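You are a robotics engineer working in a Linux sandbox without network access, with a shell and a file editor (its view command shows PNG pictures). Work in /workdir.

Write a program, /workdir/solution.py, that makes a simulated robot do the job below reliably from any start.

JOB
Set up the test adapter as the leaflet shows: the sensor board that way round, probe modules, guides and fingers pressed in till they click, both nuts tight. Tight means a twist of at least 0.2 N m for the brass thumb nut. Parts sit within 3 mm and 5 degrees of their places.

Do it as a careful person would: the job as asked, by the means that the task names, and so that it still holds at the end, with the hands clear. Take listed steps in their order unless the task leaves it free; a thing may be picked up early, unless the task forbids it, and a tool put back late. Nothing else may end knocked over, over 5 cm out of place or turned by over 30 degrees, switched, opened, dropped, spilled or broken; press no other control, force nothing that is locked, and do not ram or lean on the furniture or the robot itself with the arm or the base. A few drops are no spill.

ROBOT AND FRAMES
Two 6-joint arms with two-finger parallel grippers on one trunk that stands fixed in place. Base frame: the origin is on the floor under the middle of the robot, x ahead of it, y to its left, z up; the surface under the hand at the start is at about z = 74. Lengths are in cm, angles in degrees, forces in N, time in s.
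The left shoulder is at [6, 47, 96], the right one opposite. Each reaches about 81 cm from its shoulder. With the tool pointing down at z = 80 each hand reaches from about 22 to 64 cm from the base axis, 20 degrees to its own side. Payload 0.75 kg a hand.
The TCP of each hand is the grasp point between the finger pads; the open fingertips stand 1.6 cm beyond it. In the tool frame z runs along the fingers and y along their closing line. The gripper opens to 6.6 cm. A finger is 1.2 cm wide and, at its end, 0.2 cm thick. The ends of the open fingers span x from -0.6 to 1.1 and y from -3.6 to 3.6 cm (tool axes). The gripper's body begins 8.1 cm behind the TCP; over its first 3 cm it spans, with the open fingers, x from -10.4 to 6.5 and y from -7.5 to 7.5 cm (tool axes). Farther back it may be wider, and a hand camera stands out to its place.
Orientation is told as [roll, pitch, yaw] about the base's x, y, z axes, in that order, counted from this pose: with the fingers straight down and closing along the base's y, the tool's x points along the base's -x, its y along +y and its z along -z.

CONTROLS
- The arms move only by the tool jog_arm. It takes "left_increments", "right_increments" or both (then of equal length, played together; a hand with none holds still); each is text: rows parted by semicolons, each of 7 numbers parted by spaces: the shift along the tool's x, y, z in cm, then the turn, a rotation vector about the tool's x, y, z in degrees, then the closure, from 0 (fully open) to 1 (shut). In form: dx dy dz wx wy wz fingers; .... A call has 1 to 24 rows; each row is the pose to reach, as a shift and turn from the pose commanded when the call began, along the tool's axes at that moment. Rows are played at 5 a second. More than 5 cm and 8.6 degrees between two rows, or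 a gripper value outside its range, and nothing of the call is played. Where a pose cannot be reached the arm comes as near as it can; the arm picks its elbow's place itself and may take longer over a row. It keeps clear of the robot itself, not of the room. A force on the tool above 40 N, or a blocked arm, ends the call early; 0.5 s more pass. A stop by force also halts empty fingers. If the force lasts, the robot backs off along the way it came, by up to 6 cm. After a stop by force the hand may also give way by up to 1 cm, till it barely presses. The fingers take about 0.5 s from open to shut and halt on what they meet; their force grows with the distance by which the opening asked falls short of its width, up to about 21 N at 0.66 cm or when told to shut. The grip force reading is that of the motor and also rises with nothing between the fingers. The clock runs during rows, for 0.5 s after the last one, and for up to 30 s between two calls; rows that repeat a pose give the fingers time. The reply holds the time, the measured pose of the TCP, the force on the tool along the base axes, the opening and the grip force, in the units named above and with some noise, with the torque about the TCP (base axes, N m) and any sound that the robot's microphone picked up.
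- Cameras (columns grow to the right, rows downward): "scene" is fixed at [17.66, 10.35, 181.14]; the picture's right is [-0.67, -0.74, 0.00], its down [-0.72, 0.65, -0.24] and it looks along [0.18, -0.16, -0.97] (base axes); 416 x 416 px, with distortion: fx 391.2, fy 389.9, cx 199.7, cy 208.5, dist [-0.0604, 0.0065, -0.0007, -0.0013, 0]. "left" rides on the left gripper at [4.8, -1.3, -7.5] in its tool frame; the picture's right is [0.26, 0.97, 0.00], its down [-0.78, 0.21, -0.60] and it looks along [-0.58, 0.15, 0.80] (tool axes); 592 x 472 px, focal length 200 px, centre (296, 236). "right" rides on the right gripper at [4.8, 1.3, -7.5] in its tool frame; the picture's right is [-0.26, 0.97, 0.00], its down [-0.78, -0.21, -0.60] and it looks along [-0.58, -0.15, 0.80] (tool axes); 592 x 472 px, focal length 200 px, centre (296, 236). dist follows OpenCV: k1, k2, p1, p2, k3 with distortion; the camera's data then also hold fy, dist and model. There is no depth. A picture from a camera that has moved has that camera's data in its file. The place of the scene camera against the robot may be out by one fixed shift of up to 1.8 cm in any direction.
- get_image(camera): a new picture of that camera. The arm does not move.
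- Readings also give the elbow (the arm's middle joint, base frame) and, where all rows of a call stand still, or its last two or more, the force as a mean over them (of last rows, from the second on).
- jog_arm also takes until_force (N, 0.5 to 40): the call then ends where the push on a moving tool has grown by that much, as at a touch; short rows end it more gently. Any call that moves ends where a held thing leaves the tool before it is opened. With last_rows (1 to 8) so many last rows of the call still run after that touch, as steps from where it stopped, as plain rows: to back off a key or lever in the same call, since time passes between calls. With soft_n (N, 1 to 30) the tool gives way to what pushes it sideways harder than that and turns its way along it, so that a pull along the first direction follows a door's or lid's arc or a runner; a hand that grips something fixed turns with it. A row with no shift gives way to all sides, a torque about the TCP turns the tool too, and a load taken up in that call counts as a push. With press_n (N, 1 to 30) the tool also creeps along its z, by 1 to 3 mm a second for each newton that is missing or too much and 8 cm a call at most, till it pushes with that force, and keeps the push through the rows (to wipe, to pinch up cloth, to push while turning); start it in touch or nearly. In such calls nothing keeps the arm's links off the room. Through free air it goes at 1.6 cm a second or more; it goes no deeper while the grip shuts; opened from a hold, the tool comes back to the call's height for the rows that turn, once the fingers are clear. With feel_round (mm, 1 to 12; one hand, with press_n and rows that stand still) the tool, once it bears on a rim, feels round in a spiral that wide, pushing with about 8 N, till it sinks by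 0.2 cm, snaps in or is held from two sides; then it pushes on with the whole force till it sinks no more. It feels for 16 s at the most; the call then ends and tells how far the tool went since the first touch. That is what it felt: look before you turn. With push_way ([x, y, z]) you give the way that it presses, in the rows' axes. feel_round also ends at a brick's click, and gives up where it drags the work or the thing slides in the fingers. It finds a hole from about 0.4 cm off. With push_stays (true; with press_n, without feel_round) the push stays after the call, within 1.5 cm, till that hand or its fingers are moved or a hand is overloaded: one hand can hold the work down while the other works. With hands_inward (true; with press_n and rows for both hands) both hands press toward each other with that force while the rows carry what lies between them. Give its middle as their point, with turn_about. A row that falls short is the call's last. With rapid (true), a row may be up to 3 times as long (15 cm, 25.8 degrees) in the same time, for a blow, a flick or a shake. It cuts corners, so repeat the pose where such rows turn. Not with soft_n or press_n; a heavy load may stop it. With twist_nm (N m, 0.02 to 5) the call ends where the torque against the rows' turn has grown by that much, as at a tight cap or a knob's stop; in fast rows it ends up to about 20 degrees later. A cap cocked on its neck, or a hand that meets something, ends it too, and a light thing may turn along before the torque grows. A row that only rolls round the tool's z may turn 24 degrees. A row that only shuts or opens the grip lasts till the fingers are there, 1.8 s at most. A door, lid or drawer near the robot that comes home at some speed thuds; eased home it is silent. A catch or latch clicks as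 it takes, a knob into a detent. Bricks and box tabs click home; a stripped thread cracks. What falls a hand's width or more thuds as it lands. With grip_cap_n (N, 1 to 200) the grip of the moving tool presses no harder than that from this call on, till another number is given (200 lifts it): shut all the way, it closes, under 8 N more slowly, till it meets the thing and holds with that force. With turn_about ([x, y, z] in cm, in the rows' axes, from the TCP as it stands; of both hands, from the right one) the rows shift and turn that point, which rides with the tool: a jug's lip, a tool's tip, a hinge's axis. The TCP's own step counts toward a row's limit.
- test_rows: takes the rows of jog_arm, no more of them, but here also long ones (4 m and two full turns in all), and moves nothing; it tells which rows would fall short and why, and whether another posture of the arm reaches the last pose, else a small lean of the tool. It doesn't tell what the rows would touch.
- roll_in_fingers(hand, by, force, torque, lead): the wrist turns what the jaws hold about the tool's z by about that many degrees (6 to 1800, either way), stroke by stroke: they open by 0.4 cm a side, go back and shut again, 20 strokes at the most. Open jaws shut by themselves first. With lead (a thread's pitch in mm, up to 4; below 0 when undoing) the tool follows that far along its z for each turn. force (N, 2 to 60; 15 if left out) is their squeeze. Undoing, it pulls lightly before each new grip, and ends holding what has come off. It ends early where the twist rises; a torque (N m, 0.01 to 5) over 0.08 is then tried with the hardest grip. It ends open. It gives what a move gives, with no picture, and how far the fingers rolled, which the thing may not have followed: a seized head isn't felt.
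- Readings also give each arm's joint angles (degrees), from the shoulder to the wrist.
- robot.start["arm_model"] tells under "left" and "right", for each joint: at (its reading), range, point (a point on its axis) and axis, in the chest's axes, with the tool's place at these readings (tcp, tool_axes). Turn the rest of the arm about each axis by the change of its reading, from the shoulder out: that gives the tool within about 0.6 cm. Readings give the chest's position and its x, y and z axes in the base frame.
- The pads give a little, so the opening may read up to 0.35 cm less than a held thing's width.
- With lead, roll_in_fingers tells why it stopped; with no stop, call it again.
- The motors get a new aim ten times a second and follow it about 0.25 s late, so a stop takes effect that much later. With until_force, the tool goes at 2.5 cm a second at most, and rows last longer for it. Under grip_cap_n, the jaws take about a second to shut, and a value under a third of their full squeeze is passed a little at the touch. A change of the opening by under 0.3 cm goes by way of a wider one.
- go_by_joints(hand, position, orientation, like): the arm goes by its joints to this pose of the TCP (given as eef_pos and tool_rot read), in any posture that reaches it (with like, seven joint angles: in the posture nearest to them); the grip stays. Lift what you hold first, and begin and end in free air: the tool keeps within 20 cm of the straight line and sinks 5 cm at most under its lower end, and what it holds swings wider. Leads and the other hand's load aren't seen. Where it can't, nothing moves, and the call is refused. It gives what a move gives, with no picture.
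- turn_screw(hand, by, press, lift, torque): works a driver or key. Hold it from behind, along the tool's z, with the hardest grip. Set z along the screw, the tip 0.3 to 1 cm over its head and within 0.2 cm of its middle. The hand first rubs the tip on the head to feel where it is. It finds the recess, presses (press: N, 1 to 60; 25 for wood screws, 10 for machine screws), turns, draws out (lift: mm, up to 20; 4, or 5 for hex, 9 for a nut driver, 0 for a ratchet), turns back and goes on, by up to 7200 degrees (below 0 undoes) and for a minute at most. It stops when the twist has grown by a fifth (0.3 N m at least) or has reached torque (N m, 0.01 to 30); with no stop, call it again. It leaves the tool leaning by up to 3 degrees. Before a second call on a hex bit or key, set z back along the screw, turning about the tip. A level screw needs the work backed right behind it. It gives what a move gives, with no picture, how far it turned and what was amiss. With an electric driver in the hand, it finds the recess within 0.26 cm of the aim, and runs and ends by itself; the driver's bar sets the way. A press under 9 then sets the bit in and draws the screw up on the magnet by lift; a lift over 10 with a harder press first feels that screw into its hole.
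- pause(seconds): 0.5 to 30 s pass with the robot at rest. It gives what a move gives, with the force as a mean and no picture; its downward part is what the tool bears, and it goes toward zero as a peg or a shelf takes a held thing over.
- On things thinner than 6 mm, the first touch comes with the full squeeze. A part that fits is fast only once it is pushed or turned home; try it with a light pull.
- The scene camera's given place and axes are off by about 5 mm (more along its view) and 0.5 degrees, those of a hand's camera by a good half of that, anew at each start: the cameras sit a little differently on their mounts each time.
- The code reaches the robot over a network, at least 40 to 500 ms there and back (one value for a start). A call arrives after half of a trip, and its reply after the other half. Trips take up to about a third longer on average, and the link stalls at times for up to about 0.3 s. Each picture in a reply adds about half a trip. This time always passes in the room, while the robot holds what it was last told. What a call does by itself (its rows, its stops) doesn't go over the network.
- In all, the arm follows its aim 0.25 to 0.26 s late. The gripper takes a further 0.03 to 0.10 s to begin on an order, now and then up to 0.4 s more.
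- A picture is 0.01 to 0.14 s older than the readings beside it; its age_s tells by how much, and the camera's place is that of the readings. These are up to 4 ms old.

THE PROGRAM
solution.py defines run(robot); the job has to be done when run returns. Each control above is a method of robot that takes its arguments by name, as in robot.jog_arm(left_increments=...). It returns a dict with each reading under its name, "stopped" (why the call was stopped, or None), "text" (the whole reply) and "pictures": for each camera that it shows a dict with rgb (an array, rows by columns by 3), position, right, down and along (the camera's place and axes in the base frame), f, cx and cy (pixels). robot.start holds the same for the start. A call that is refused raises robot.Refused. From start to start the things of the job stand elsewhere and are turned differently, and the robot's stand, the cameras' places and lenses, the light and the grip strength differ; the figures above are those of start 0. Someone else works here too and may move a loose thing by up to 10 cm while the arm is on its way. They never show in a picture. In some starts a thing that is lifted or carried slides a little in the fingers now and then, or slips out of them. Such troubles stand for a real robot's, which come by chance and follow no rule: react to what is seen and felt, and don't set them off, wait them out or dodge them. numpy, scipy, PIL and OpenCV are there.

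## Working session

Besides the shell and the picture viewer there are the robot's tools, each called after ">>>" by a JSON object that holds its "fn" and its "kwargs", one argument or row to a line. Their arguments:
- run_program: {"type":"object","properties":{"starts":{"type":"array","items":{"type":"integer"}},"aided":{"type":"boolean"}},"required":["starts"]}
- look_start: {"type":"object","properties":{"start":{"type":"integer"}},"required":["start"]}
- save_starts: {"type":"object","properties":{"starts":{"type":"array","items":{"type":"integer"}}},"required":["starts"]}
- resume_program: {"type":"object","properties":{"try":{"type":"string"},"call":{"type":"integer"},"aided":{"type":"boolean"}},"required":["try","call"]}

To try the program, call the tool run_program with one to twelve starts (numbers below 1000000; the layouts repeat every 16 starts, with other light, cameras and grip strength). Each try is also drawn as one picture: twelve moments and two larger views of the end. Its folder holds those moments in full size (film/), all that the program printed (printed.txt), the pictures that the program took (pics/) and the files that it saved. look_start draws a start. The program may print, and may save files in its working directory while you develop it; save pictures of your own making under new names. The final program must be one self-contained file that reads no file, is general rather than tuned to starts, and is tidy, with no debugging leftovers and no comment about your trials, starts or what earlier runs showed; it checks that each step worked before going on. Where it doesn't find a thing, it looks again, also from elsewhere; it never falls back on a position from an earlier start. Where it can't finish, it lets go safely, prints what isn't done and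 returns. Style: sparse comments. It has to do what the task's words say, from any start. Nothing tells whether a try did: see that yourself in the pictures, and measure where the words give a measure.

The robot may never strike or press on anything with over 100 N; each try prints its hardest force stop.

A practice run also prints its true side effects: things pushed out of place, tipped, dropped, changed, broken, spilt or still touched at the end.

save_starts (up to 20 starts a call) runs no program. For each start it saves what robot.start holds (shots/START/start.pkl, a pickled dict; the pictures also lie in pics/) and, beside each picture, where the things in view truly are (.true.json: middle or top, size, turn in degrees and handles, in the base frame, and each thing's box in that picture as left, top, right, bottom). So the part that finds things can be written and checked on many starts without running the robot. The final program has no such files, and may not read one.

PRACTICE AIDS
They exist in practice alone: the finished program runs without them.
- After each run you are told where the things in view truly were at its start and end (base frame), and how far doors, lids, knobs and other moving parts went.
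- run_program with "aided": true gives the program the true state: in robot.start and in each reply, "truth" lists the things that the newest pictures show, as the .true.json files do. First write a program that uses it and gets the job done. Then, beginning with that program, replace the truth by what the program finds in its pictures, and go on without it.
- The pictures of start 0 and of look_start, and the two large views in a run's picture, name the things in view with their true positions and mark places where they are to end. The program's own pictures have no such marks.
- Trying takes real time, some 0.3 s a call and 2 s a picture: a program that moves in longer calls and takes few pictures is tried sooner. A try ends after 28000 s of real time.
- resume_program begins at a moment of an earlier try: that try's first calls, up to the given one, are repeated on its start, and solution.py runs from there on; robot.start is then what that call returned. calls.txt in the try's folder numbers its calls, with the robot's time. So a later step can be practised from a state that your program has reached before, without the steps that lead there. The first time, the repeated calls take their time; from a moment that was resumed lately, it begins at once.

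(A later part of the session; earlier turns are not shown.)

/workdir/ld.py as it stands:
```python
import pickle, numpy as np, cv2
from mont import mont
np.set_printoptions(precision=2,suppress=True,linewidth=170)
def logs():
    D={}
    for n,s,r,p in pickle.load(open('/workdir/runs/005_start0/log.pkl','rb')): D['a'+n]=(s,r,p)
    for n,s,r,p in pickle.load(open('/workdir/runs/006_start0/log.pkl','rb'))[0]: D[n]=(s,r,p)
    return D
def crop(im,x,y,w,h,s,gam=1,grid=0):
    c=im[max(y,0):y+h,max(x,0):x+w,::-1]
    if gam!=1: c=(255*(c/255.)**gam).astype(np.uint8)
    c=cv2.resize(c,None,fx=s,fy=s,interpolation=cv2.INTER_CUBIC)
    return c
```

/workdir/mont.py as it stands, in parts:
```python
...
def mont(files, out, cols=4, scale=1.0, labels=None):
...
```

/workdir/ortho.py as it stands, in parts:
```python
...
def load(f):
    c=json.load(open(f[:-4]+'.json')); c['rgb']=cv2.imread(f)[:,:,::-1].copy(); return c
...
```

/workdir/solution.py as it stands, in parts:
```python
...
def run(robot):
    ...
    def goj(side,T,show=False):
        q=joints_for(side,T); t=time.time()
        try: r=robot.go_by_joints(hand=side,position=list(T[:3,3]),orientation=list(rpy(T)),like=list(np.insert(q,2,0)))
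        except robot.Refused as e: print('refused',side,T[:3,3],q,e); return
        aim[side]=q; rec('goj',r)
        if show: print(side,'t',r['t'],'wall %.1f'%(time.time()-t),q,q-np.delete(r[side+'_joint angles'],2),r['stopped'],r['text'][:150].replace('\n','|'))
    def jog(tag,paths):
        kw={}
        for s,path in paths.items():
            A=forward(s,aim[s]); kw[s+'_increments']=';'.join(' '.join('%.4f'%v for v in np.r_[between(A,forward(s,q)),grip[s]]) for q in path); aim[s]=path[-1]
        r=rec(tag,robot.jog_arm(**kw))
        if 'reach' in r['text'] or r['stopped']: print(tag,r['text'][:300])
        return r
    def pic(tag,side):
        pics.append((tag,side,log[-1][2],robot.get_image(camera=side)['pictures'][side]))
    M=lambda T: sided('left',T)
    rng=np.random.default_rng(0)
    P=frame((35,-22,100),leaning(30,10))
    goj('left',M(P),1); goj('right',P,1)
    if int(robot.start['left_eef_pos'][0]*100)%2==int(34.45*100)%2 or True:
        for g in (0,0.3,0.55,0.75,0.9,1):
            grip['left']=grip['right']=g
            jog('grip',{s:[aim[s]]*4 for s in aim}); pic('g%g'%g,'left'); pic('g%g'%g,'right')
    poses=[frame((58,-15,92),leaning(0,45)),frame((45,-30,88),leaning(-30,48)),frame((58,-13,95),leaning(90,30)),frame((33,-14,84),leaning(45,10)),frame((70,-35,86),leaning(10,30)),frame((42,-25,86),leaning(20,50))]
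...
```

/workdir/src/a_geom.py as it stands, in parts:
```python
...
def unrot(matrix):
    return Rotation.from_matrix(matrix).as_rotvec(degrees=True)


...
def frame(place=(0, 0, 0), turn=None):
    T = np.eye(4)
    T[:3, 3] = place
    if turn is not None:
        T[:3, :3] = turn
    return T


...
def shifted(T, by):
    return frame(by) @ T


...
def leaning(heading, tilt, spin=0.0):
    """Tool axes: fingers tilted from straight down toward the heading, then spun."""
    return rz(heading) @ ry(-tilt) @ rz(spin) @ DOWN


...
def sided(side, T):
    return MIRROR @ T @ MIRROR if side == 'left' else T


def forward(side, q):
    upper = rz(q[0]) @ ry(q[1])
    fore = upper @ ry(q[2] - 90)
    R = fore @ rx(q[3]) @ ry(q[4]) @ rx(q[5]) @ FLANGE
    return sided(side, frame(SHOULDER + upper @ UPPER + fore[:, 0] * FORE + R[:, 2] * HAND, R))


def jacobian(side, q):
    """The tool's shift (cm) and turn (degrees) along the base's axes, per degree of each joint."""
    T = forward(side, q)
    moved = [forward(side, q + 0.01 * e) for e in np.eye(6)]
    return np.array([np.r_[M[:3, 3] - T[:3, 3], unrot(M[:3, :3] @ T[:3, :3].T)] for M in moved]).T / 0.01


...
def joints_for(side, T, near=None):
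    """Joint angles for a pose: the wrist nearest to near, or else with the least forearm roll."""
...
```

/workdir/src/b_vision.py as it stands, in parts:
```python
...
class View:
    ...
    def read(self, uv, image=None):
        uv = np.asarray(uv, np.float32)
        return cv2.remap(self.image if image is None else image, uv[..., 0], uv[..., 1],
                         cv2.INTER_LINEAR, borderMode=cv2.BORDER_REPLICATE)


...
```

>>> {"fn": "run_program", "kwargs": {
  "starts": [0,1,2,3]
}}

```text
start 0: the program ran to its end; ended at 164 s after 129 calls; force stops 0; side effects: none; picture: runs/008_start0/film.png
truly, at the start (base frame, cm): white board carrier middle [38.7, 26.1, 75.8], turned -106.0 degrees; green sensor board middle [47.1, 23.7, 76.0], turned -106.0 degrees; brown bridge bar middle [54.7, 21.5, 75.7], turned -106.0 degrees; short black sleeve middle [43.7, -11.7, 74.9], turned -129.0 degrees; tall silver sleeve middle [43.5, -0.1, 75.5], turned -101.0 degrees; short black sleeve middle [50.0, 2.5, 74.9], turned -61.0 degrees; tall silver sleeve middle [39.8, -7.6, 75.5], turned -73.0 degrees; red probe module middle [46.1, -18.8, 76.1], turned -107.0 degrees; blue probe module middle [43.3, -28.0, 76.1], turned -107.0 degrees; yellow probe module middle [51.6, -20.5, 76.1], turned -107.0 degrees; yellow probe module middle [50.2, -25.1, 76.1], turned -107.0 degrees; red probe module middle [44.7, -23.4, 76.1], turned -107.0 degrees; blue probe module middle [41.9, -32.6, 76.1], turned -107.0 degrees; black board guide middle [48.9, -29.7, 75.7], turned -107.0 degrees; brass thumb nut middle [62.6, -40.3, 74.7], turned -94.0 degrees; black board guide middle [47.5, -34.3, 75.7], turned -107.0 degrees
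truly, at the end (base frame, cm): white board carrier middle [38.7, 26.1, 75.8], turned -106.0 degrees; green sensor board middle [47.1, 23.7, 76.0], turned -106.0 degrees; brown bridge bar middle [54.7, 21.5, 75.7], turned -106.0 degrees; short black sleeve middle [43.7, -11.7, 74.9], turned -129.0 degrees; tall silver sleeve middle [43.5, -0.1, 75.5], turned -101.0 degrees; short black sleeve middle [50.0, 2.5, 74.9], turned -61.0 degrees; tall silver sleeve middle [39.8, -7.6, 75.5], turned -73.0 degrees; red probe module middle [46.1, -18.8, 76.1], turned -107.0 degrees; blue probe module middle [43.3, -28.0, 76.1], turned -107.0 degrees; yellow probe module middle [51.6, -20.5, 76.1], turned -107.0 degrees; yellow probe module middle [50.2, -25.1, 76.1], turned -107.0 degrees; red probe module middle [44.7, -23.4, 76.1], turned -107.0 degrees; blue probe module middle [41.9, -32.6, 76.1], turned -107.0 degrees; black board guide middle [48.9, -29.7, 75.7], turned -107.0 degrees; brass thumb nut middle [62.6, -40.3, 74.7], turned -94.0 degrees; black board guide middle [47.5, -34.3, 75.7], turned -107.0 degrees
left_moment: [-0.23, 0.08, -0.11]|left_
right t 39.5 wall 1.1 [ 43.05  17.64 117.91 -66.17  51.   120.46] [ 0.35 -1.56  0.21 -0.57  0.5   0.46] None t: 39.5|left_eef_pos: [44.84, 30.2, 86.86]|left_tool_rot: [1.9, -47.0, 28.6]|left_ft_force: [5.5, -4.5, -3.8]|left_moment: [-0.22, 0.06, -0.09]|left_w
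left t 63.2 wall 2.2 [ 24.78  52.38  32.44  27.25  82.5  -65.78] [-0.12 -0.62 -0.56  0.55 -0.1  -0.38] None t: 63.2|left_eef_pos: [57.83, 13.11, 93.93]|left_tool_rot: [-1.3, -29.0, -89.2]|left_ft_force: [-11.8, 5.5, -2.7]|left_moment: [-0.02, -0.23, 0.11]|le
right t 66.3 wall 1.7 [ 24.78  52.38  32.44  27.25  82.5  -65.78] [-0.12 -0.82 -0.16  0.65 -0.3  -0.58] None t: 66.3|left_eef_pos: [57.84, 13.12, 93.94]|left_tool_rot: [-1.3, -29.1, -89.2]|left_ft_force: [-9.9, 4.3, -1.1]|left_moment: [-0.01, -0.19, 0.08]|lef
left t 89.7 wall 1.7 [ 51.22  19.55 108.77  -1.62  41.75   7.33] [ 0.22 -1.65 -0.13 -0.32 -0.05  0.43] None t: 89.7|left_eef_pos: [32.75, 14.41, 82.74]|left_tool_rot: [0.0, -8.2, -45.0]|left_ft_force: [5.6, -6.6, -3.5]|left_moment: [0.14, 0.18, 0.04]|left_wi
right t 91.9 wall 1.3 [ 51.22  19.55 108.77  -1.62  41.75   7.33] [ 0.22 -1.65  0.07 -0.22 -0.25  0.23] None t: 91.9|left_eef_pos: [32.72, 14.43, 82.75]|left_tool_rot: [0.1, -8.3, -45.0]|left_ft_force: [5.0, -6.4, -3.7]|left_moment: [0.15, 0.18, 0.06]|left_wi
left t 113.9 wall 1.2 [10.73 48.08 58.   -0.53 43.92  1.01] [ 0.23 -0.22 -1.1   0.07  0.22  0.11] None t: 113.9|left_eef_pos: [69.56, 35.39, 85.01]|left_tool_rot: [0.1, -28.9, -9.9]|left_ft_force: [-11.9, 2.3, 0.7]|left_moment: [0.02, -0.27, -0.02]|left
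right t 115.7 wall 1.1 [10.73 48.08 58.   -0.53 43.92  1.01] [ 0.33 -0.52 -0.7   0.07 -0.18  0.01] None t: 115.7|left_eef_pos: [69.58, 35.27, 84.98]|left_tool_rot: [0.1, -28.9, -10.0]|left_ft_force: [-12.2, 2.1, 0.8]|left_moment: [0.0, -0.21, -0.01]|left
left t 138.7 wall 1.3 [ 37.79  10.92 137.24  39.85 -21.43 -26.18] [ 0.29 -1.48  0.14  0.55 -0.43 -0.38] None t: 138.7|left_eef_pos: [41.85, 25.19, 84.91]|left_tool_rot: [0.4, -48.5, -20.3]|left_ft_force: [4.7, -2.7, -5.6]|left_moment: [0.01, 0.19, -0.13]|left
right t 140.9 wall 1.7 [ 37.79  10.92 137.24  39.85 -21.43 -26.18] [ 0.29 -1.28  0.14  0.15 -0.63 -0.08] None t: 140.9|left_eef_pos: [41.81, 25.21, 84.91]|left_tool_rot: [0.3, -48.4, -20.0]|left_ft_force: [5.0, -2.6, -4.3]|left_moment: [0.04, 0.17, -0.09]|left
[ 36.95  12.59 136.24  39.02 -20.85 -25.51]
[ 36.95  -3.41 136.24  39.02  19.15 -25.51] [36.9, -2.3, 0.0, 136.8, 38.9, 18.6, -25.3]

start 1: the program ran to its end; ended at 172 s after 129 calls; force stops 0; side effects: none; picture: runs/008_start1/film.png
truly, at the start (base frame, cm): white board carrier middle [42.4, 26.4, 75.8], turned -72.0 degrees; green sensor board middle [50.8, 29.2, 76.0], turned -72.0 degrees; brown bridge bar middle [58.3, 31.7, 75.7], turned -72.0 degrees; short black sleeve middle [43.1, -0.3, 74.9], turned -94.0 degrees; tall silver sleeve middle [44.1, 4.3, 75.5], turned -103.0 degrees; short black sleeve middle [49.7, -2.2, 74.9], turned -84.0 degrees; tall silver sleeve middle [43.5, -12.8, 75.5], turned -51.0 degrees; red probe module middle [48.3, -26.5, 76.1], turned -124.0 degrees; blue probe module middle [42.9, -34.4, 76.1], turned -124.0 degrees; yellow probe module middle [53.1, -29.7, 76.1], turned -124.0 degrees; yellow probe module middle [50.4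, -33.7, 76.1], turned -124.0 degrees; red probe module middle [45.6, -30.4, 76.1], turned -124.0 degrees; blue probe module middle [40.2, -38.4, 76.1], turned -124.0 degrees; black board guide middle [47.7, -37.7, 75.7], turned -124.0 degrees; brass thumb nut middle [64.0, -37.1, 74.7], turned -87.0 degrees; black board guide middle [44.9, -41.6, 75.7], turned -124.0 degrees
truly, at the end (base frame, cm): white board carrier middle [42.4, 26.4, 75.8], turned -72.0 degrees; green sensor board middle [50.8, 29.2, 76.0], turned -72.0 degrees; brown bridge bar middle [58.3, 31.7, 75.7], turned -72.0 degrees; short black sleeve middle [43.1, -0.3, 74.9], turned -94.0 degrees; tall silver sleeve middle [44.1, 4.3, 75.5], turned -103.0 degrees; short black sleeve middle [49.7, -2.2, 74.9], turned -84.0 degrees; tall silver sleeve middle [43.5, -12.8, 75.5], turned -51.0 degrees; red probe module middle [48.3, -26.5, 76.1], turned -124.0 degrees; blue probe module middle [42.9, -34.4, 76.1], turned -124.0 degrees; yellow probe module middle [53.1, -29.7, 76.1], turned -124.0 degrees; yellow probe module middle [50.4, -33.7, 76.1], turned -124.0 degrees; red probe module middle [45.6, -30.4, 76.1], turned -124.0 degrees; blue probe module middle [40.2, -38.4, 76.1], turned -124.0 degrees; black board guide middle [47.7, -37.7, 75.7], turned -124.0 degrees; brass thumb nut middle [64.0, -37.1, 74.7], turned -87.0 degrees; black board guide middle [44.9, -41.6, 75.7], turned -124.0 degrees
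left_moment: [-0.2, 0.1, -0.07]|left_wi
right t 42.6 wall 1.0 [ 43.05  17.64 117.91 -66.17  51.   120.46] [ 0.15 -1.56 -0.09  0.03  0.4  -0.34] None t: 42.6|left_eef_pos: [44.85, 30.12, 86.89]|left_tool_rot: [2.1, -47.1, 28.7]|left_ft_force: [6.0, -5.1, -4.6]|left_moment: [-0.14, 0.07, -0.03]|left_
left t 67.0 wall 2.0 [ 24.78  52.38  32.44  27.25  82.5  -65.78] [-0.12 -0.52 -0.96  0.35  0.1  -0.08] None t: 67.0|left_eef_pos: [57.76, 13.06, 93.89]|left_tool_rot: [-1.3, -29.2, -89.3]|left_ft_force: [-16.7, 8.0, -3.1]|left_moment: [0.08, -0.18, 0.08]|lef
right t 70.2 wall 2.6 [ 24.78  52.38  32.44  27.25  82.5  -65.78] [-0.12 -0.22 -1.26  0.35  0.3  -0.18] None t: 70.2|left_eef_pos: [57.8, 13.06, 93.92]|left_tool_rot: [-1.3, -29.3, -89.3]|left_ft_force: [-15.0, 5.9, -2.6]|left_moment: [0.06, -0.2, 0.1]|left_w
left t 94.1 wall 1.5 [ 51.22  19.55 108.77  -1.62  41.75   7.33] [ 0.12 -1.75  0.17 -0.12 -0.25  0.23] None t: 94.1|left_eef_pos: [32.86, 14.32, 82.74]|left_tool_rot: [0.1, -8.2, -44.9]|left_ft_force: [5.9, -7.5, -3.3]|left_moment: [0.09, 0.18, 0.02]|left_wi
right t 96.3 wall 1.5 [ 51.22  19.55 108.77  -1.62  41.75   7.33] [ 0.12 -1.65 -0.13 -0.32  0.05  0.33] None t: 96.3|left_eef_pos: [32.86, 14.31, 82.74]|left_tool_rot: [0.3, -8.3, -44.9]|left_ft_force: [7.0, -6.6, -3.2]|left_moment: [0.11, 0.16, 0.07]|left_wi
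left t 119.7 wall 1.1 [10.73 48.08 58.   -0.53 43.92  1.01] [ 0.33 -0.42 -0.9  -0.13 -0.08  0.31] None t: 119.7|left_eef_pos: [69.53, 35.4, 84.83]|left_tool_rot: [0.1, -28.6, -10.0]|left_ft_force: [-13.9, 2.2, 0.3]|left_moment: [0.03, -0.2, -0.04]|left_
right t 121.5 wall 1.1 [10.73 48.08 58.   -0.53 43.92  1.01] [ 0.33 -0.52 -0.7  -0.13 -0.38  0.41] None t: 121.5|left_eef_pos: [69.55, 35.2, 84.87]|left_tool_rot: [0.0, -28.6, -10.0]|left_ft_force: [-6.8, 0.7, 2.2]|left_moment: [0.05, 0.18, -0.03]|left_w
left t 145.2 wall 1.3 [ 37.79  10.92 137.24  39.85 -21.43 -26.18] [ 0.29 -1.28  0.24  0.45 -0.73 -0.08] None t: 145.2|left_eef_pos: [41.85, 25.15, 85.01]|left_tool_rot: [0.3, -48.4, -20.5]|left_ft_force: [5.8, -3.4, -5.1]|left_moment: [0.04, 0.17, -0.07]|left
right t 147.6 wall 1.9 [ 37.79  10.92 137.24  39.85 -21.43 -26.18] [ 0.29 -1.38  0.04  0.85 -0.63 -0.78] None t: 147.6|left_eef_pos: [41.78, 25.12, 85.01]|left_tool_rot: [0.4, -48.4, -20.3]|left_ft_force: [5.2, -3.2, -4.5]|left_moment: [0.02, 0.16, -0.15]|left
[ 36.95  12.59 136.24  39.02 -20.85 -25.51]
[ 36.95  -3.41 136.24  39.02  19.15 -25.51] [37.0, -2.4, 0.0, 136.8, 39.1, 18.7, -25.3]

start 2: the program ran to its end; ended at 172 s after 129 calls; force stops 0; side effects: none; picture: runs/008_start2/film.png
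truly, at the start (base frame, cm): white board carrier middle [39.7, 23.4, 75.8], turned -61.0 degrees; green sensor board middle [47.4, 27.7, 76.0], turned -61.0 degrees; brown bridge bar middle [54.3, 31.6, 75.7], turned -61.0 degrees; short black sleeve middle [49.9, -11.7, 74.9], turned -71.0 degrees; tall silver sleeve middle [40.1, -2.9, 75.5], turned -79.0 degrees; short black sleeve middle [45.7, 6.2, 74.9], turned -89.0 degrees; tall silver sleeve middle [57.3, -20.7, 75.5], turned -90.0 degrees; red probe module middle [39.8, -21.6, 76.1], turned -111.0 degrees; blue probe module middle [36.4, -30.6, 76.1], turned -111.0 degrees; yellow probe module middle [45.2, -23.6, 76.1], turned -111.0 degrees; yellow probe module middle [43.5, -28.1, 76.1], turned -111.0 degrees; red probe module middle [38.1, -26.1, 76.1], turned -111.0 degrees; blue probe module middle [34.7, -35.1, 76.1], turned -111.0 degrees; black board guide middle [41.8, -32.6, 75.7], turned -111.0 degrees; brass thumb nut middle [55.5, -31.5, 74.7], turned -77.0 degrees; black board guide middle [40.2, -37.1, 75.7], turned -111.0 degrees
truly, at the end (base frame, cm): white board carrier middle [39.7, 23.4, 75.8], turned -61.0 degrees; green sensor board middle [47.4, 27.7, 76.0], turned -61.0 degrees; brown bridge bar middle [54.3, 31.6, 75.7], turned -61.0 degrees; short black sleeve middle [49.9, -11.7, 74.9], turned -71.0 degrees; tall silver sleeve middle [40.1, -2.9, 75.5], turned -79.0 degrees; short black sleeve middle [45.7, 6.2, 74.9], turned -89.0 degrees; tall silver sleeve middle [57.3, -20.7, 75.5], turned -90.0 degrees; red probe module middle [39.8, -21.6, 76.1], turned -111.0 degrees; blue probe module middle [36.4, -30.6, 76.1], turned -111.0 degrees; yellow probe module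 middle [45.2, -23.6, 76.1], turned -111.0 degrees; yellow probe module middle [43.5, -28.1, 76.1], turned -111.0 degrees; red probe module middle [38.1, -26.1, 76.1], turned -111.0 degrees; blue probe module middle [34.7, -35.1, 76.1], turned -111.0 degrees; black board guide middle [41.8, -32.6, 75.7], turned -111.0 degrees; brass thumb nut middle [55.5, -31.5, 74.7], turned -77.0 degrees; black board guide middle [40.2, -37.1, 75.7], turned -111.0 degrees
ft_moment: [-0.19, 0.09, -0.05]|left_wi
right t 42.4 wall 1.1 [ 43.05  17.64 117.91 -66.17  51.   120.46] [ 0.35 -1.36  0.01 -0.67  0.7   0.46] None t: 42.4|left_eef_pos: [44.87, 30.18, 86.91]|left_tool_rot: [1.9, -47.3, 28.8]|left_ft_force: [4.9, -4.8, -4.0]|left_moment: [-0.17, 0.04, -0.03]|left_
left t 67.2 wall 1.7 [ 24.78  52.38  32.44  27.25  82.5  -65.78] [-0.12 -0.42 -0.86  0.45  0.1  -0.38] None t: 67.2|left_eef_pos: [57.8, 13.1, 93.91]|left_tool_rot: [-1.4, -29.1, -89.0]|left_ft_force: [-16.2, 7.4, -1.5]|left_moment: [0.03, -0.16, 0.1]|left_w
right t 70.4 wall 2.6 [ 24.78  52.38  32.44  27.25  82.5  -65.78] [-0.12 -0.12 -1.36  0.45  0.6  -0.38] None t: 70.4|left_eef_pos: [57.84, 13.11, 93.93]|left_tool_rot: [-1.3, -29.2, -89.0]|left_ft_force: [-14.0, 6.6, -2.0]|left_moment: [0.05, -0.2, 0.06]|left
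left t 95.4 wall 1.6 [ 51.22  19.55 108.77  -1.62  41.75   7.33] [ 0.22 -1.65  0.17 -0.42 -0.25  0.43] None t: 95.4|left_eef_pos: [32.81, 14.3, 82.83]|left_tool_rot: [-0.1, -8.2, -45.0]|left_ft_force: [5.8, -7.5, -3.6]|left_moment: [0.1, 0.15, 0.05]|left_wid
right t 97.7 wall 1.8 [ 51.22  19.55 108.77  -1.62  41.75   7.33] [ 0.12 -1.55 -0.03 -0.12 -0.05  0.43] None t: 97.7|left_eef_pos: [32.78, 14.34, 82.83]|left_tool_rot: [0.0, -8.2, -45.0]|left_ft_force: [5.1, -5.3, -3.6]|left_moment: [0.05, 0.13, 0.03]|left_wi
left t 120.6 wall 1.2 [10.73 48.08 58.   -0.53 43.92  1.01] [ 0.23 -0.42 -0.9   0.07 -0.28 -0.19] None t: 120.6|left_eef_pos: [69.49, 35.45, 84.83]|left_tool_rot: [0.0, -28.4, -9.5]|left_ft_force: [-13.3, 3.0, 0.3]|left_moment: [-0.07, -0.08, 0.0]|left_
right t 122.5 wall 1.7 [10.73 48.08 58.   -0.53 43.92  1.01] [ 0.33 -0.52 -0.9  -0.23 -0.28  0.31] None t: 122.5|left_eef_pos: [69.49, 35.24, 84.88]|left_tool_rot: [0.0, -28.5, -9.7]|left_ft_force: [-12.4, 2.6, 0.8]|left_moment: [-0.06, -0.11, 0.06]|left
left t 146.2 wall 1.2 [ 37.79  10.92 137.24  39.85 -21.43 -26.18] [ 0.19 -1.38  0.24  0.15 -0.33 -0.08] None t: 146.2|left_eef_pos: [41.91, 25.17, 85.02]|left_tool_rot: [0.3, -48.6, -20.2]|left_ft_force: [6.2, -3.3, -4.9]|left_moment: [0.02, 0.14, -0.12]|left
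right t 148.5 wall 1.3 [ 37.79  10.92 137.24  39.85 -21.43 -26.18] [ 0.19 -1.38  0.24 -0.25 -0.73  0.32] None t: 148.5|left_eef_pos: [41.83, 25.17, 85.02]|left_tool_rot: [0.4, -48.6, -20.1]|left_ft_force: [4.5, -2.7, -4.9]|left_moment: [0.01, 0.17, -0.13]|left
[ 36.95  12.59 136.24  39.02 -20.85 -25.51]
[ 36.95  -3.41 136.24  39.02  19.15 -25.51] [36.9, -2.1, 0.0, 136.8, 39.7, 18.5, -26.2]

start 3: the program ran to its end; ended at 176 s after 129 calls; force stops 0; side effects: none; picture: runs/008_start3/film.png
truly, at the start (base frame, cm): white board carrier middle [47.9, 32.5, 75.8], turned -107.0 degrees; green sensor board middle [56.3, 29.9, 76.0], turned -107.0 degrees; brown bridge bar middle [63.9, 27.6, 75.7], turned -107.0 degrees; short black sleeve middle [42.8, -10.3, 74.9], turned -90.0 degrees; tall silver sleeve middle [50.6, -0.1, 75.5], turned -89.0 degrees; short black sleeve middle [44.1, -3.5, 74.9], turned -127.0 degrees; tall silver sleeve middle [39.4, -6.0, 75.5], turned -61.0 degrees; red probe module middle [45.5, -27.3, 76.1], turned -94.0 degrees; blue probe module middle [44.8, -36.9, 76.1], turned -94.0 degrees; yellow probe module middle [51.2, -27.7, 76.1], turned -94.0 degrees; yellow probe module middle [50.9, -32.5, 76.1], turned -94.0 degrees; red probe module middle [45.1, -32.1, 76.1], turned -94.0 degrees; blue probe module middle [44.4, -41.6, 76.1], turned -94.0 degrees; black board guide middle [50.6, -37.3, 75.7], turned -94.0 degrees; brass thumb nut middle [70.6, -35.9, 74.7], turned -65.0 degrees; black board guide middle [50.2, -42.0, 75.7], turned -94.0 degrees
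truly, at the end (base frame, cm): white board carrier middle [47.9, 32.5, 75.8], turned -107.0 degrees; green sensor board middle [56.3, 29.9, 76.0], turned -107.0 degrees; brown bridge bar middle [63.9, 27.6, 75.7], turned -107.0 degrees; short black sleeve middle [42.8, -10.3, 74.9], turned -90.0 degrees; tall silver sleeve middle [50.6, -0.1, 75.5], turned -89.0 degrees; short black sleeve middle [44.1, -3.5, 74.9], turned -127.0 degrees; tall silver sleeve middle [39.4, -6.0, 75.5], turned -61.0 degrees; red probe module middle [45.5, -27.3, 76.1], turned -94.0 degrees; blue probe module middle [44.8, -36.9, 76.1], turned -94.0 degrees; yellow probe module middle [51.2, -27.7, 76.1], turned -94.0 degrees; yellow probe module middle [50.9, -32.5, 76.1], turned -94.0 degrees; red probe module middle [45.1, -32.1, 76.1], turned -94.0 degrees; blue probe module middle [44.4, -41.6, 76.1], turned -94.0 degrees; black board guide middle [50.6, -37.3, 75.7], turned -94.0 degrees; brass thumb nut middle [70.6, -35.9, 74.7], turned -65.0 degrees; black board guide middle [50.2, -42.0, 75.7], turned -94.0 degrees
left_moment: [-0.25, 0.08, -0.08]|left_
right t 43.9 wall 1.1 [ 43.05  17.64 117.91 -66.17  51.   120.46] [ 0.25 -1.56  0.21 -0.67  0.5   0.66] None t: 43.9|left_eef_pos: [44.79, 30.26, 86.83]|left_tool_rot: [2.2, -47.3, 28.5]|left_ft_force: [4.8, -2.5, -3.7]|left_moment: [-0.13, 0.08, -0.15]|left_
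left t 69.2 wall 1.9 [ 24.78  52.38  32.44  27.25  82.5  -65.78] [-0.12 -0.52 -0.66  0.65 -0.1  -0.28] None t: 69.2|left_eef_pos: [57.81, 13.13, 93.97]|left_tool_rot: [-1.2, -28.9, -89.2]|left_ft_force: [-12.6, 6.6, -2.3]|left_moment: [0.08, -0.11, 0.08]|lef
right t 72.4 wall 2.6 [ 24.78  52.38  32.44  27.25  82.5  -65.78] [-0.22 -0.52 -0.96  0.45  0.1  -0.28] None t: 72.4|left_eef_pos: [57.88, 13.1, 94.01]|left_tool_rot: [-1.1, -29.1, -89.3]|left_ft_force: [-13.0, 4.7, -2.0]|left_moment: [0.03, -0.21, 0.1]|left_
left t 97.4 wall 1.5 [ 51.22  19.55 108.77  -1.62  41.75   7.33] [ 0.22 -1.65  0.17 -0.12 -0.55 -0.07] None t: 97.4|left_eef_pos: [32.8, 14.4, 82.81]|left_tool_rot: [0.1, -8.0, -44.7]|left_ft_force: [5.4, -6.2, -3.0]|left_moment: [0.13, 0.16, 0.04]|left_widt
right t 99.7 wall 2.0 [ 51.22  19.55 108.77  -1.62  41.75   7.33] [ 0.22 -1.75  0.27 -0.32 -0.35  0.23] None t: 99.7|left_eef_pos: [32.75, 14.42, 82.79]|left_tool_rot: [0.2, -8.1, -45.0]|left_ft_force: [5.1, -6.0, -3.4]|left_moment: [0.21, 0.07, -0.03]|left_w
left t 123.2 wall 1.1 [10.73 48.08 58.   -0.53 43.92  1.01] [ 0.33 -0.52 -0.7   0.07 -0.18 -0.09] None t: 123.2|left_eef_pos: [69.64, 35.42, 84.98]|left_tool_rot: [0.0, -28.7, -9.6]|left_ft_force: [-12.4, 1.0, 0.6]|left_moment: [0.01, -0.22, 0.0]|left_w
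right t 125.0 wall 1.6 [10.73 48.08 58.   -0.53 43.92  1.01] [ 0.33 -0.32 -1.2  -0.13  0.12  0.31] None t: 125.0|left_eef_pos: [69.65, 35.31, 85.01]|left_tool_rot: [0.0, -28.7, -9.7]|left_ft_force: [-12.0, 2.6, -0.2]|left_moment: [0.0, -0.23, -0.03]|left
left t 148.9 wall 1.2 [ 37.79  10.92 137.24  39.85 -21.43 -26.18] [ 0.29 -1.38  0.24  0.25 -0.63  0.12] None t: 148.9|left_eef_pos: [41.83, 25.16, 84.96]|left_tool_rot: [0.5, -48.4, -20.6]|left_ft_force: [5.3, -4.4, -5.4]|left_moment: [0.0, 0.15, -0.13]|left_
right t 151.3 wall 1.4 [ 37.79  10.92 137.24  39.85 -21.43 -26.18] [ 0.19 -1.38  0.14 -0.55 -0.33  0.22] None t: 151.3|left_eef_pos: [41.79, 25.19, 84.99]|left_tool_rot: [0.3, -48.4, -20.2]|left_ft_force: [5.7, -3.8, -4.7]|left_moment: [0.06, 0.18, -0.1]|left_
[ 36.95  12.59 136.24  39.02 -20.85 -25.51]
[ 36.95  -3.41 136.24  39.02  19.15 -25.51] [37.0, -2.2, 0.0, 136.7, 38.4, 19.2, -25.2]
```

```bash
cd /workdir && cat > t4.py <<'E'
from dev import *
def toolpose(r,s): return frame(r[s+'_eef_pos'],Rotation.from_euler('xyz',r[s+'_tool_rot'],degrees=True).as_matrix()@DOWN)
def fused(r,s):
    q=np.delete(r[s+'_joint angles'],2).astype(float); T=toolpose(r,s); F=forward(s,q); J=jacobian(s,q)
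    W=1/np.r_[[0.015]*3,[0.05]*3]
    e=np.r_[T[:3,3]-F[:3,3],unrot(T[:3,:3]@F[:3,:3].T)]
    A=np.vstack([J*W[:,None],np.eye(6)/0.06])
    return q+np.linalg.lstsq(A,np.r_[e*W,np.zeros(6)],rcond=None)[0]
if __name__=='__main__':
  rows=[];small=[]
  for st in range(4):
    log,pics=pickle.load(open(f'runs/008_start{st}/log.pkl','rb'))
    for s in ('left','right'):
        pose=-2; E={}; prev=None
        for tag,aim,r in log:
            if tag=='goj': pose+=0.5; cen=aim.get(s)
            if s not in aim: continue
            q=fused(r,s)
            if tag=='edge':
                sg=np.sign(aim[s]-cen); E.setdefault(int(pose+0.5),[]).append((sg,aim[s]-q)); rows.append((st,s,q,sg,aim[s]-q))
            if tag=='small': small.append((aim[s]-prev[0],q-prev[1],sg,aim[s]-q))
            prev=(aim[s],q)
        if st in (0,1) :
          for p,v in E.items():
            sg=np.array([x[0] for x in v]); e=np.array([x[1] for x in v])
            hi=np.array([e[sg[:,j]>0,j].mean() for j in range(6)]); lo=np.array([e[sg[:,j]<0,j].mean() for j in range(6)])
            sd=(e-np.where(sg>0,hi,lo)).std(0)
            if s=='right' or p==0: print(st,s[0],p,'c',(hi+lo)/2,'h',(hi-lo)/2,'sd',sd)
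  d=np.array([(b-a)*sg for a,b,sg,e in small]); print('small err mean',d.mean(0),'sd',d.std(0))
  pickle.dump(rows,open('fric.pkl','wb'))
E
python3 t4.py; python3 -c "
from dev import *
log,pics=pickle.load(open('runs/008_start0/log.pkl','rb'))
P=[p for p in pics if p[1]=='right']
mont([p[3]['rgb'][:,:,::-1].copy() for p in P],'v/a.png',3,1,['%s %.2f'%(p[0],p[2]['right_width']) for p in P])"
```

```text
0 l 0 c [-0.03 -1.28 -0.37 -0.46 -0.08  0.33] h [ 0.15  0.85  0.36  0.16  0.24 -0.17] sd [0.1  0.1  0.12 0.27 0.18 0.22]
0 r 0 c [ 0.01 -1.28 -0.37 -0.44 -0.1  -0.03] h [0.08 0.86 0.47 0.39 0.25 0.24] sd [0.09 0.14 0.19 0.13 0.08 0.24]
0 r 1 c [ 0.01 -0.9  -0.42 -0.1   0.21 -0.08] h [0.15 0.73 0.38 0.17 0.17 0.11] sd [0.09 0.14 0.18 0.21 0.17 0.23]
0 r 2 c [ 0.01 -1.3  -0.44  0.18 -0.08 -0.01] h [0.11 1.01 0.34 0.11 0.16 0.27] sd [0.11 0.22 0.46 0.13 0.22 0.14]
0 r 3 c [-0.01 -0.89 -0.47  0.02  0.01 -0.04] h [0.11 0.7  0.42 0.13 0.17 0.21] sd [0.08 0.06 0.19 0.1  0.2  0.13]
0 r 4 c [-0.   -1.31 -0.78  0.11  0.01  0.  ] h [0.13 0.89 0.65 0.06 0.01 0.19] sd [0.06 0.16 0.36 0.09 0.26 0.1 ]
0 r 5 c [ 0.02 -0.77 -0.33 -0.42 -0.21  0.03] h [ 0.11  0.65  0.43 -0.41  0.27 -0.  ] sd [0.19 0.14 0.16 0.59 0.21 0.52]
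1 l 0 c [ 0.07 -1.25 -0.5  -0.23 -0.02  0.12] h [ 0.1   0.95  0.4  -0.04  0.2   0.19] sd [0.06 0.09 0.18 0.15 0.18 0.17]
1 r 0 c [ 0.05 -1.28 -0.36 -0.37 -0.11  0.16] h [0.07 0.95 0.41 0.15 0.24 0.11] sd [0.09 0.11 0.21 0.17 0.17 0.28]
1 r 1 c [ 0.   -0.83 -0.35 -0.3   0.09  0.01] h [0.16 0.65 0.33 0.06 0.23 0.03] sd [0.09 0.06 0.08 0.13 0.06 0.24]
1 r 2 c [-0.03 -1.3  -0.49  0.22  0.03 -0.01] h [0.08 1.19 0.25 0.14 0.15 0.17] sd [0.05 0.07 0.38 0.07 0.23 0.11]
1 r 3 c [-0.05 -0.88 -0.48 -0.   -0.03 -0.  ] h [0.1  0.67 0.29 0.02 0.12 0.16] sd [0.1  0.06 0.09 0.11 0.14 0.2 ]
1 r 4 c [-0.04 -1.36 -0.55  0.06 -0.1  -0.15] h [0.12 0.98 0.42 0.14 0.09 0.04] sd [0.05 0.14 0.25 0.16 0.19 0.18]
1 r 5 c [ 0.05 -0.75 -0.27 -0.27 -0.2  -0.04] h [ 0.14  0.59  0.4  -0.23  0.13 -0.1 ] sd [0.08 0.06 0.09 0.29 0.21 0.23]
small err mean [-0.01  0.03  0.06  0.03 -0.01  0.01] sd [0.11 0.16 0.25 0.34 0.23 0.35]
```

View /workdir/v/a.png

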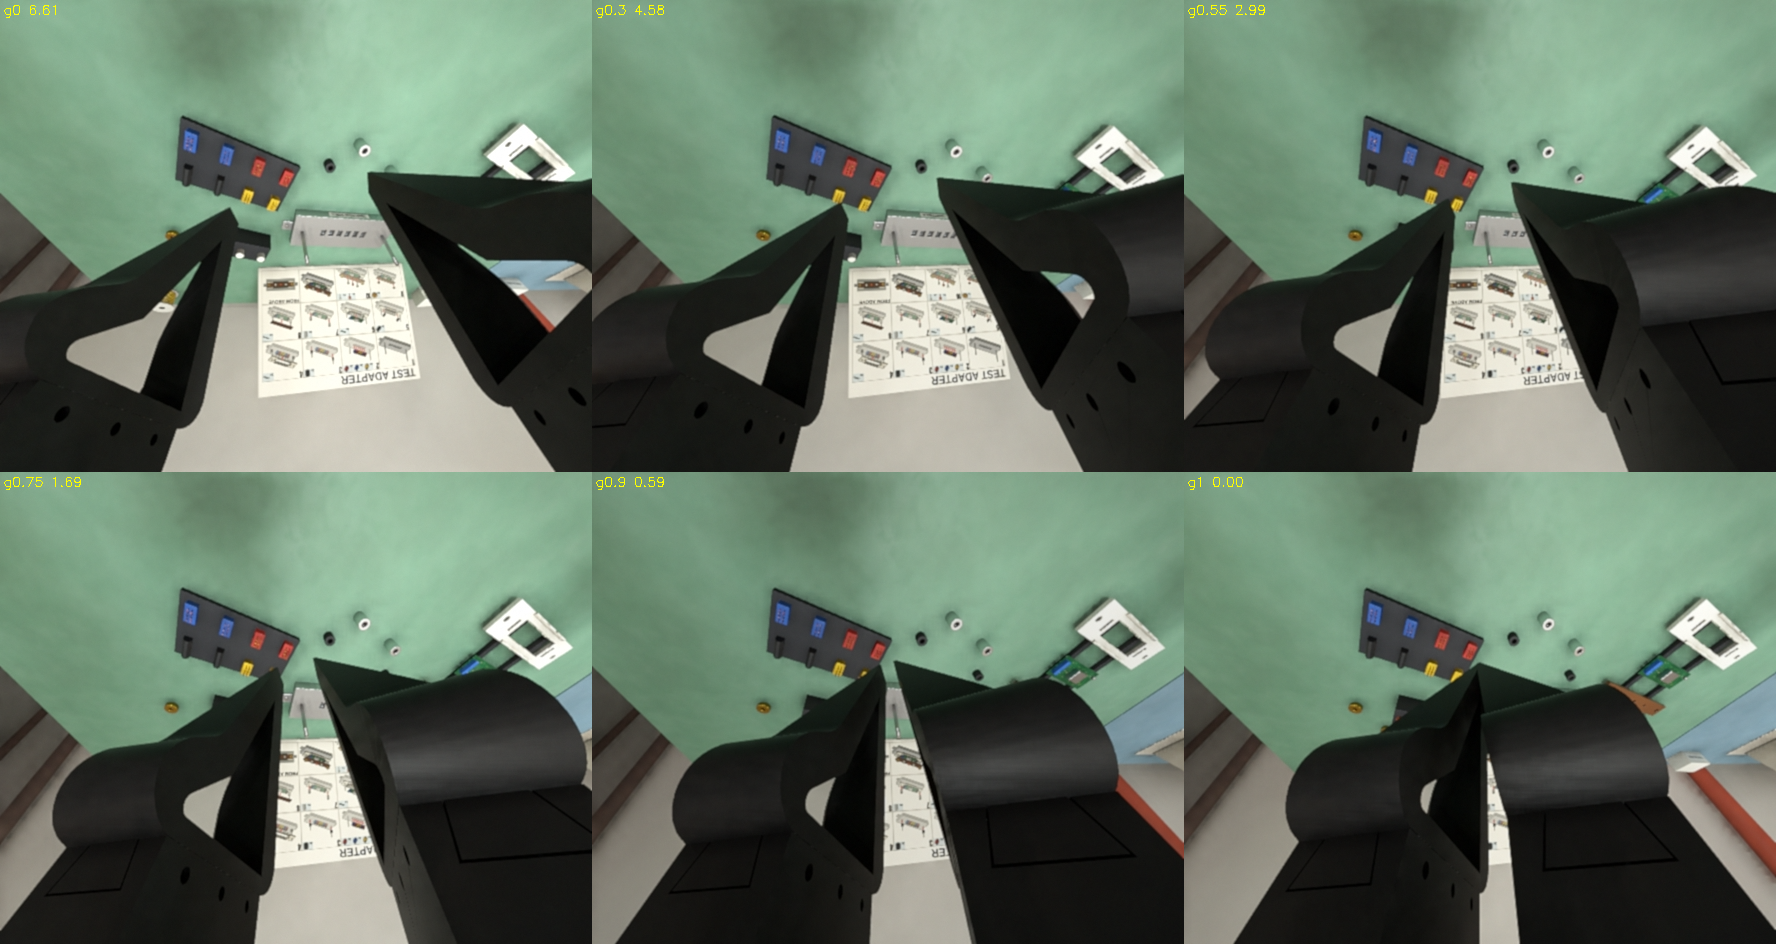

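```bash
cd /workdir && cat > t5.py <<'E'
from t4 import *
rows=pickle.load(open('fric.pkl','rb'))
Q=np.array([r[2] for r in rows]); SG=np.array([r[3] for r in rows]); E=np.array([r[4] for r in rows])
idx=np.arange(len(rows))%48//8
res=np.zeros_like(E)
for p in range(6):
    m=idx==p
    for j in range(6):
        A=np.c_[np.ones(m.sum()),SG[m,j]]; c=np.linalg.lstsq(A,E[m,j],rcond=None)[0]; res[m,j]=E[m,j]-A@c
    hi=np.array([E[m&(SG[:,j]>0),j].mean() for j in range(6)]); lo=np.array([E[m&(SG[:,j]<0),j].mean() for j in range(6)])
    J=jacobian('right',Q[m].mean(0)); X=res[m]@J.T
    print(p,Q[m].mean(0).round(0),'c',(hi+lo)/2,'h',(hi-lo)/2,'\n   sdq',res[m].std(0),'cart sd',X.std(0))
    if p in(0,5): print(np.corrcoef(X.T)); print(np.corrcoef(res[m].T))
log,pics=pickle.load(open(f'runs/008_start0/log.pkl','rb'))
for tag,aim,r in log[1:24]:
    s='right'; T=toolpose(r,s); A=forward(s,aim[s]); q=np.delete(r[s+'_joint angles'],2)
    print(tag,aim[s]-q,aim[s]-fused(r,s),T[:3,3]-A[:3,3])
E
python3 t5.py
```

```text
0 [ 40.  35.  78. -45.  40.  69.] c [ 0.01 -1.23 -0.5  -0.24 -0.02  0.04] h [0.1  0.93 0.4  0.13 0.22 0.1 ] 
   sdq [0.11 0.16 0.24 0.24 0.19 0.29] cart sd [0.08 0.09 0.11 0.13 0.12 0.16]
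[[ 1.   -0.34 -0.03  0.11 -0.13 -0.17]
 [-0.34  1.    0.08  0.03 -0.07  0.17]
 [-0.03  0.08  1.    0.41 -0.37 -0.28]
 [ 0.11  0.03  0.41  1.   -0.16 -0.54]
 [-0.13 -0.07 -0.37 -0.16  1.    0.06]
 [-0.17  0.17 -0.28 -0.54  0.06  1.  ]]
[[ 1.   -0.08  0.02 -0.27  0.41  0.39]
 [-0.08  1.   -0.68  0.13  0.15 -0.18]
 [ 0.02 -0.68  1.   -0.53 -0.64  0.42]
 [-0.27  0.13 -0.53  1.    0.42 -0.81]
 [ 0.41  0.15 -0.64  0.42  1.   -0.16]
 [ 0.39 -0.18  0.42 -0.81 -0.16  1.  ]]
1 [ 43.  19. 118. -66.  51. 120.] c [ 0.   -0.8  -0.39 -0.26  0.07  0.06] h [0.15 0.68 0.39 0.17 0.23 0.08] 
   sdq [0.13 0.14 0.2  0.19 0.17 0.27] cart sd [0.08 0.07 0.08 0.12 0.11 0.12]
2 [ 25.  54.  33.  27.  83. -66.] c [-0.02 -1.43 -0.36  0.25 -0.1  -0.01] h [0.14 1.08 0.25 0.18 0.1  0.15] 
   sdq [0.1  0.38 0.78 0.12 0.41 0.22] cart sd [0.09 0.09 0.19 0.14 0.2  0.12]
3 [ 51.  21. 109.  -2.  42.   7.] c [ 0.01 -0.93 -0.4  -0.05 -0.06  0.05] h [0.15 0.77 0.45 0.13 0.19 0.14] 
   sdq [0.12 0.15 0.21 0.15 0.2  0.23] cart sd [0.09 0.08 0.09 0.14 0.12 0.15]
4 [11. 49. 59. -1. 44.  1.] c [ 0.02 -1.35 -0.49  0.01 -0.13  0.03] h [0.12 0.99 0.39 0.15 0.11 0.11] 
   sdq [0.09 0.24 0.41 0.17 0.28 0.2 ] cart sd [0.08 0.09 0.12 0.11 0.12 0.12]
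5 [ 38.  12. 137.  40. -21. -26.] c [ 0.02 -0.72 -0.29 -0.16 -0.22  0.1 ] h [0.15 0.6  0.43 0.05 0.18 0.13] 
   sdq [0.17 0.2  0.14 0.56 0.21 0.49] cart sd [0.07 0.08 0.1  0.15 0.14 0.16]
[[ 1.   -0.18  0.19  0.15 -0.28 -0.24]
 [-0.18  1.    0.18  0.11 -0.14  0.12]
 [ 0.19  0.18  1.    0.29 -0.36  0.08]
 [ 0.15  0.11  0.29  1.    0.14 -0.49]
 [-0.28 -0.14 -0.36  0.14  1.   -0.24]
 [-0.24  0.12  0.08 -0.49 -0.24  1.  ]]
[[ 1.    0.12 -0.23  0.67 -0.33 -0.5 ]
 [ 0.12  1.   -0.19 -0.25 -0.63  0.36]
 [-0.23 -0.19  1.   -0.51 -0.26  0.47]
 [ 0.67 -0.25 -0.51  1.    0.22 -0.91]
 [-0.33 -0.63 -0.26  0.22  1.   -0.34]
 [-0.5   0.36  0.47 -0.91 -0.34  1.  ]]
goj [ 0.13 -0.52 -0.17 -0.   -0.19 -0.32] [ 0.1  -0.55 -0.14 -0.03 -0.14 -0.37] [-0.02 -0.09 -0.46]
grip [ 0.03 -0.52 -0.27 -0.    0.01 -0.32] [ 0.08 -0.55 -0.26 -0.    0.01 -0.33] [-0.02 -0.09 -0.51]
grip [ 0.03 -0.52 -0.27 -0.1   0.01  0.18] [ 0.09 -0.58 -0.3  -0.1   0.05  0.13] [-0.04 -0.08 -0.56]
grip [ 0.03 -0.52 -0.37 -0.1   0.01  0.18] [ 0.1  -0.56 -0.36 -0.1   0.08  0.13] [-0.05 -0.09 -0.58]
grip [ 0.03 -0.52 -0.37 -0.1   0.01  0.18] [ 0.1  -0.56 -0.38 -0.1   0.09  0.13] [-0.06 -0.1  -0.6 ]
grip [ 0.03 -0.52 -0.37 -0.1   0.01  0.18] [ 0.1  -0.57 -0.39 -0.11  0.05  0.14] [-0.07 -0.11 -0.61]
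grip [ 0.03 -0.52 -0.37 -0.1   0.01  0.18] [ 0.09 -0.57 -0.4  -0.11  0.04  0.13] [-0.08 -0.11 -0.61]
goj [ 0.03 -0.52 -0.37 -0.1   0.01  0.18] [ 0.09 -0.57 -0.4  -0.11  0.04  0.13] [-0.08 -0.11 -0.61]
goj [-0.1  -0.27 -1.16 -0.44 -0.19  0.18] [-0.12 -0.21 -1.13 -0.43 -0.19  0.16] [-0.56 -0.26 -1.06]
edge [ 0.04 -1.89 -1.08 -0.28  0.17  0.44] [ 0.05 -1.88 -1.04 -0.28  0.17  0.41] [-0.44 -0.33 -2.72]
edge [ 0.06 -0.35 -1.08  0.02  0.17 -0.28] [ 0.12 -0.31 -1.05  0.04  0.2  -0.29] [-0.3  -0.38 -1.  ]
small [ 0.08 -0.49 -0.83 -0.    0.09 -0.09] [ 0.1  -0.48 -0.82 -0.01  0.11 -0.09] [-0.26 -0.34 -1.04]
small [ 0.1  -0.44 -0.92  0.23  0.27 -0.22] [ 0.09 -0.4  -0.91  0.23  0.25 -0.25] [-0.25 -0.32 -0.97]
edge [-0.04 -2.09 -0.04 -0.08 -0.35 -0.48] [-0.01 -2.1  -0.03 -0.07 -0.33 -0.48] [-0.17 -0.21 -2.26]
edge [-0.16 -0.55 -0.58 -0.8  -0.03  0.64] [-0.14 -0.54 -0.52 -0.83 -0.02  0.6 ] [-0.42  0.   -1.04]
small [-0.3  -0.56 -0.64 -0.35 -0.22  0.3 ] [-0.25 -0.51 -0.64 -0.38 -0.24  0.27] [-0.48 -0.04 -1.04]
small [-0.3  -0.47 -0.68 -0.23 -0.12  0.39] [-0.3  -0.52 -0.69 -0.22 -0.09  0.38] [-0.49  0.03 -1.04]
edge [-0.16 -2.29  0.06  0.12 -0.45 -0.16] [-0.2  -2.24  0.1   0.13 -0.43 -0.17] [-0.23 -0.05 -2.3 ]
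edge [-0.16 -2.29 -0.58  0.12 -0.35  0.04] [-0.14 -2.28 -0.59  0.08 -0.35  0.02] [-0.4  -0.25 -2.83]
small [-0.05 -2.08 -0.63 -0.22 -0.25  0.33] [-0.11 -2.1  -0.65 -0.22 -0.25  0.31] [-0.42 -0.21 -2.73]
small [-0.1  -2.06 -0.75 -0.33 -0.31  0.31] [-0.1  -2.   -0.76 -0.38 -0.31  0.25] [-0.48 -0.25 -2.73]
edge [ 0.16 -2.29  0.16 -0.08 -0.25 -0.18] [ 0.15 -2.3   0.21 -0.1  -0.29 -0.22] [-0.01 -0.26 -2.31]
edge [ 0.04 -2.09 -0.98 -0.18  0.27 -0.08] [ 0.04 -2.04 -0.98 -0.18  0.25 -0.09] [-0.42 -0.3  -2.82]
```

```bash
cd /workdir && python3 - <<'E'
s=open('solution.py').read()
i=s.index("    M=lambda T")
s=s[:i]+'''    P=frame((58,-12,90),leaning(0,45))
    goj('left',sided('left',frame((35,-40,100),leaning(0,10)))); goj('right',P)
    s='right'
    def step(tag,d,rows):
        T=forward(s,aim[s]); jog(tag,{s:[joints_for(s,shifted(T,np.array(d)*k),aim[s]) for k in rows]})
    step('pre',[0,0.5,-0.3],[1])
    for tag,d,rows in [('zero',0,[1]),('0.004',0.004,[1]),('0.03',0.03,[1]),('0.1',0.1,[1]),('0.1rep',0.1,[1,1,1,1]),('0.1slow',0.1,[.2,.4,.6,.8,1]),('0.5',0.5,[1])]:
        for k in range(10): step(tag,[0,d,0],rows)
    pickle.dump((log,pics),open('log.pkl','wb'))
'''
open('solution.py','w').write(s)
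E
```

```text
(no output)
```

>>> {"fn": "run_program", "kwargs": {
  "starts": [0]
}}

```text
start 0: the program ran to its end; ended at 71 s after 73 calls; force stops 0; side effects: none; picture: runs/009_start0/film.png
truly, at the start (base frame, cm): white board carrier middle [38.7, 26.1, 75.8], turned -106.0 degrees; green sensor board middle [47.1, 23.7, 76.0], turned -106.0 degrees; brown bridge bar middle [54.7, 21.5, 75.7], turned -106.0 degrees; short black sleeve middle [43.7, -11.7, 74.9], turned -129.0 degrees; tall silver sleeve middle [43.5, -0.1, 75.5], turned -101.0 degrees; short black sleeve middle [50.0, 2.5, 74.9], turned -61.0 degrees; tall silver sleeve middle [39.8, -7.6, 75.5], turned -73.0 degrees; red probe module middle [46.1, -18.8, 76.1], turned -107.0 degrees; blue probe module middle [43.3, -28.0, 76.1], turned -107.0 degrees; yellow probe module middle [51.6, -20.5, 76.1], turned -107.0 degrees; yellow probe module middle [50.2, -25.1, 76.1], turned -107.0 degrees; red probe module middle [44.7, -23.4, 76.1], turned -107.0 degrees; blue probe module middle [41.9, -32.6, 76.1], turned -107.0 degrees; black board guide middle [48.9, -29.7, 75.7], turned -107.0 degrees; brass thumb nut middle [62.6, -40.3, 74.7], turned -94.0 degrees; black board guide middle [47.5, -34.3, 75.7], turned -107.0 degrees
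truly, at the end (base frame, cm): white board carrier middle [38.7, 26.1, 75.8], turned -106.0 degrees; green sensor board middle [47.1, 23.7, 76.0], turned -106.0 degrees; brown bridge bar middle [54.7, 21.5, 75.7], turned -106.0 degrees; short black sleeve middle [43.7, -11.7, 74.9], turned -129.0 degrees; tall silver sleeve middle [43.5, -0.1, 75.5], turned -101.0 degrees; short black sleeve middle [50.0, 2.5, 74.9], turned -61.0 degrees; tall silver sleeve middle [39.8, -7.6, 75.5], turned -73.0 degrees; red probe module middle [46.1, -18.8, 76.1], turned -107.0 degrees; blue probe module middle [43.3, -28.0, 76.1], turned -107.0 degrees; yellow probe module middle [51.6, -20.5, 76.1], turned -107.0 degrees; yellow probe module middle [50.2, -25.1, 76.1], turned -107.0 degrees; red probe module middle [44.7, -23.4, 76.1], turned -107.0 degrees; blue probe module middle [41.9, -32.6, 76.1], turned -107.0 degrees; black board guide middle [48.9, -29.7, 75.7], turned -107.0 degrees; brass thumb nut middle [62.6, -40.3, 74.7], turned -94.0 degrees; black board guide middle [47.5, -34.3, 75.7], turned -107.0 degrees
```

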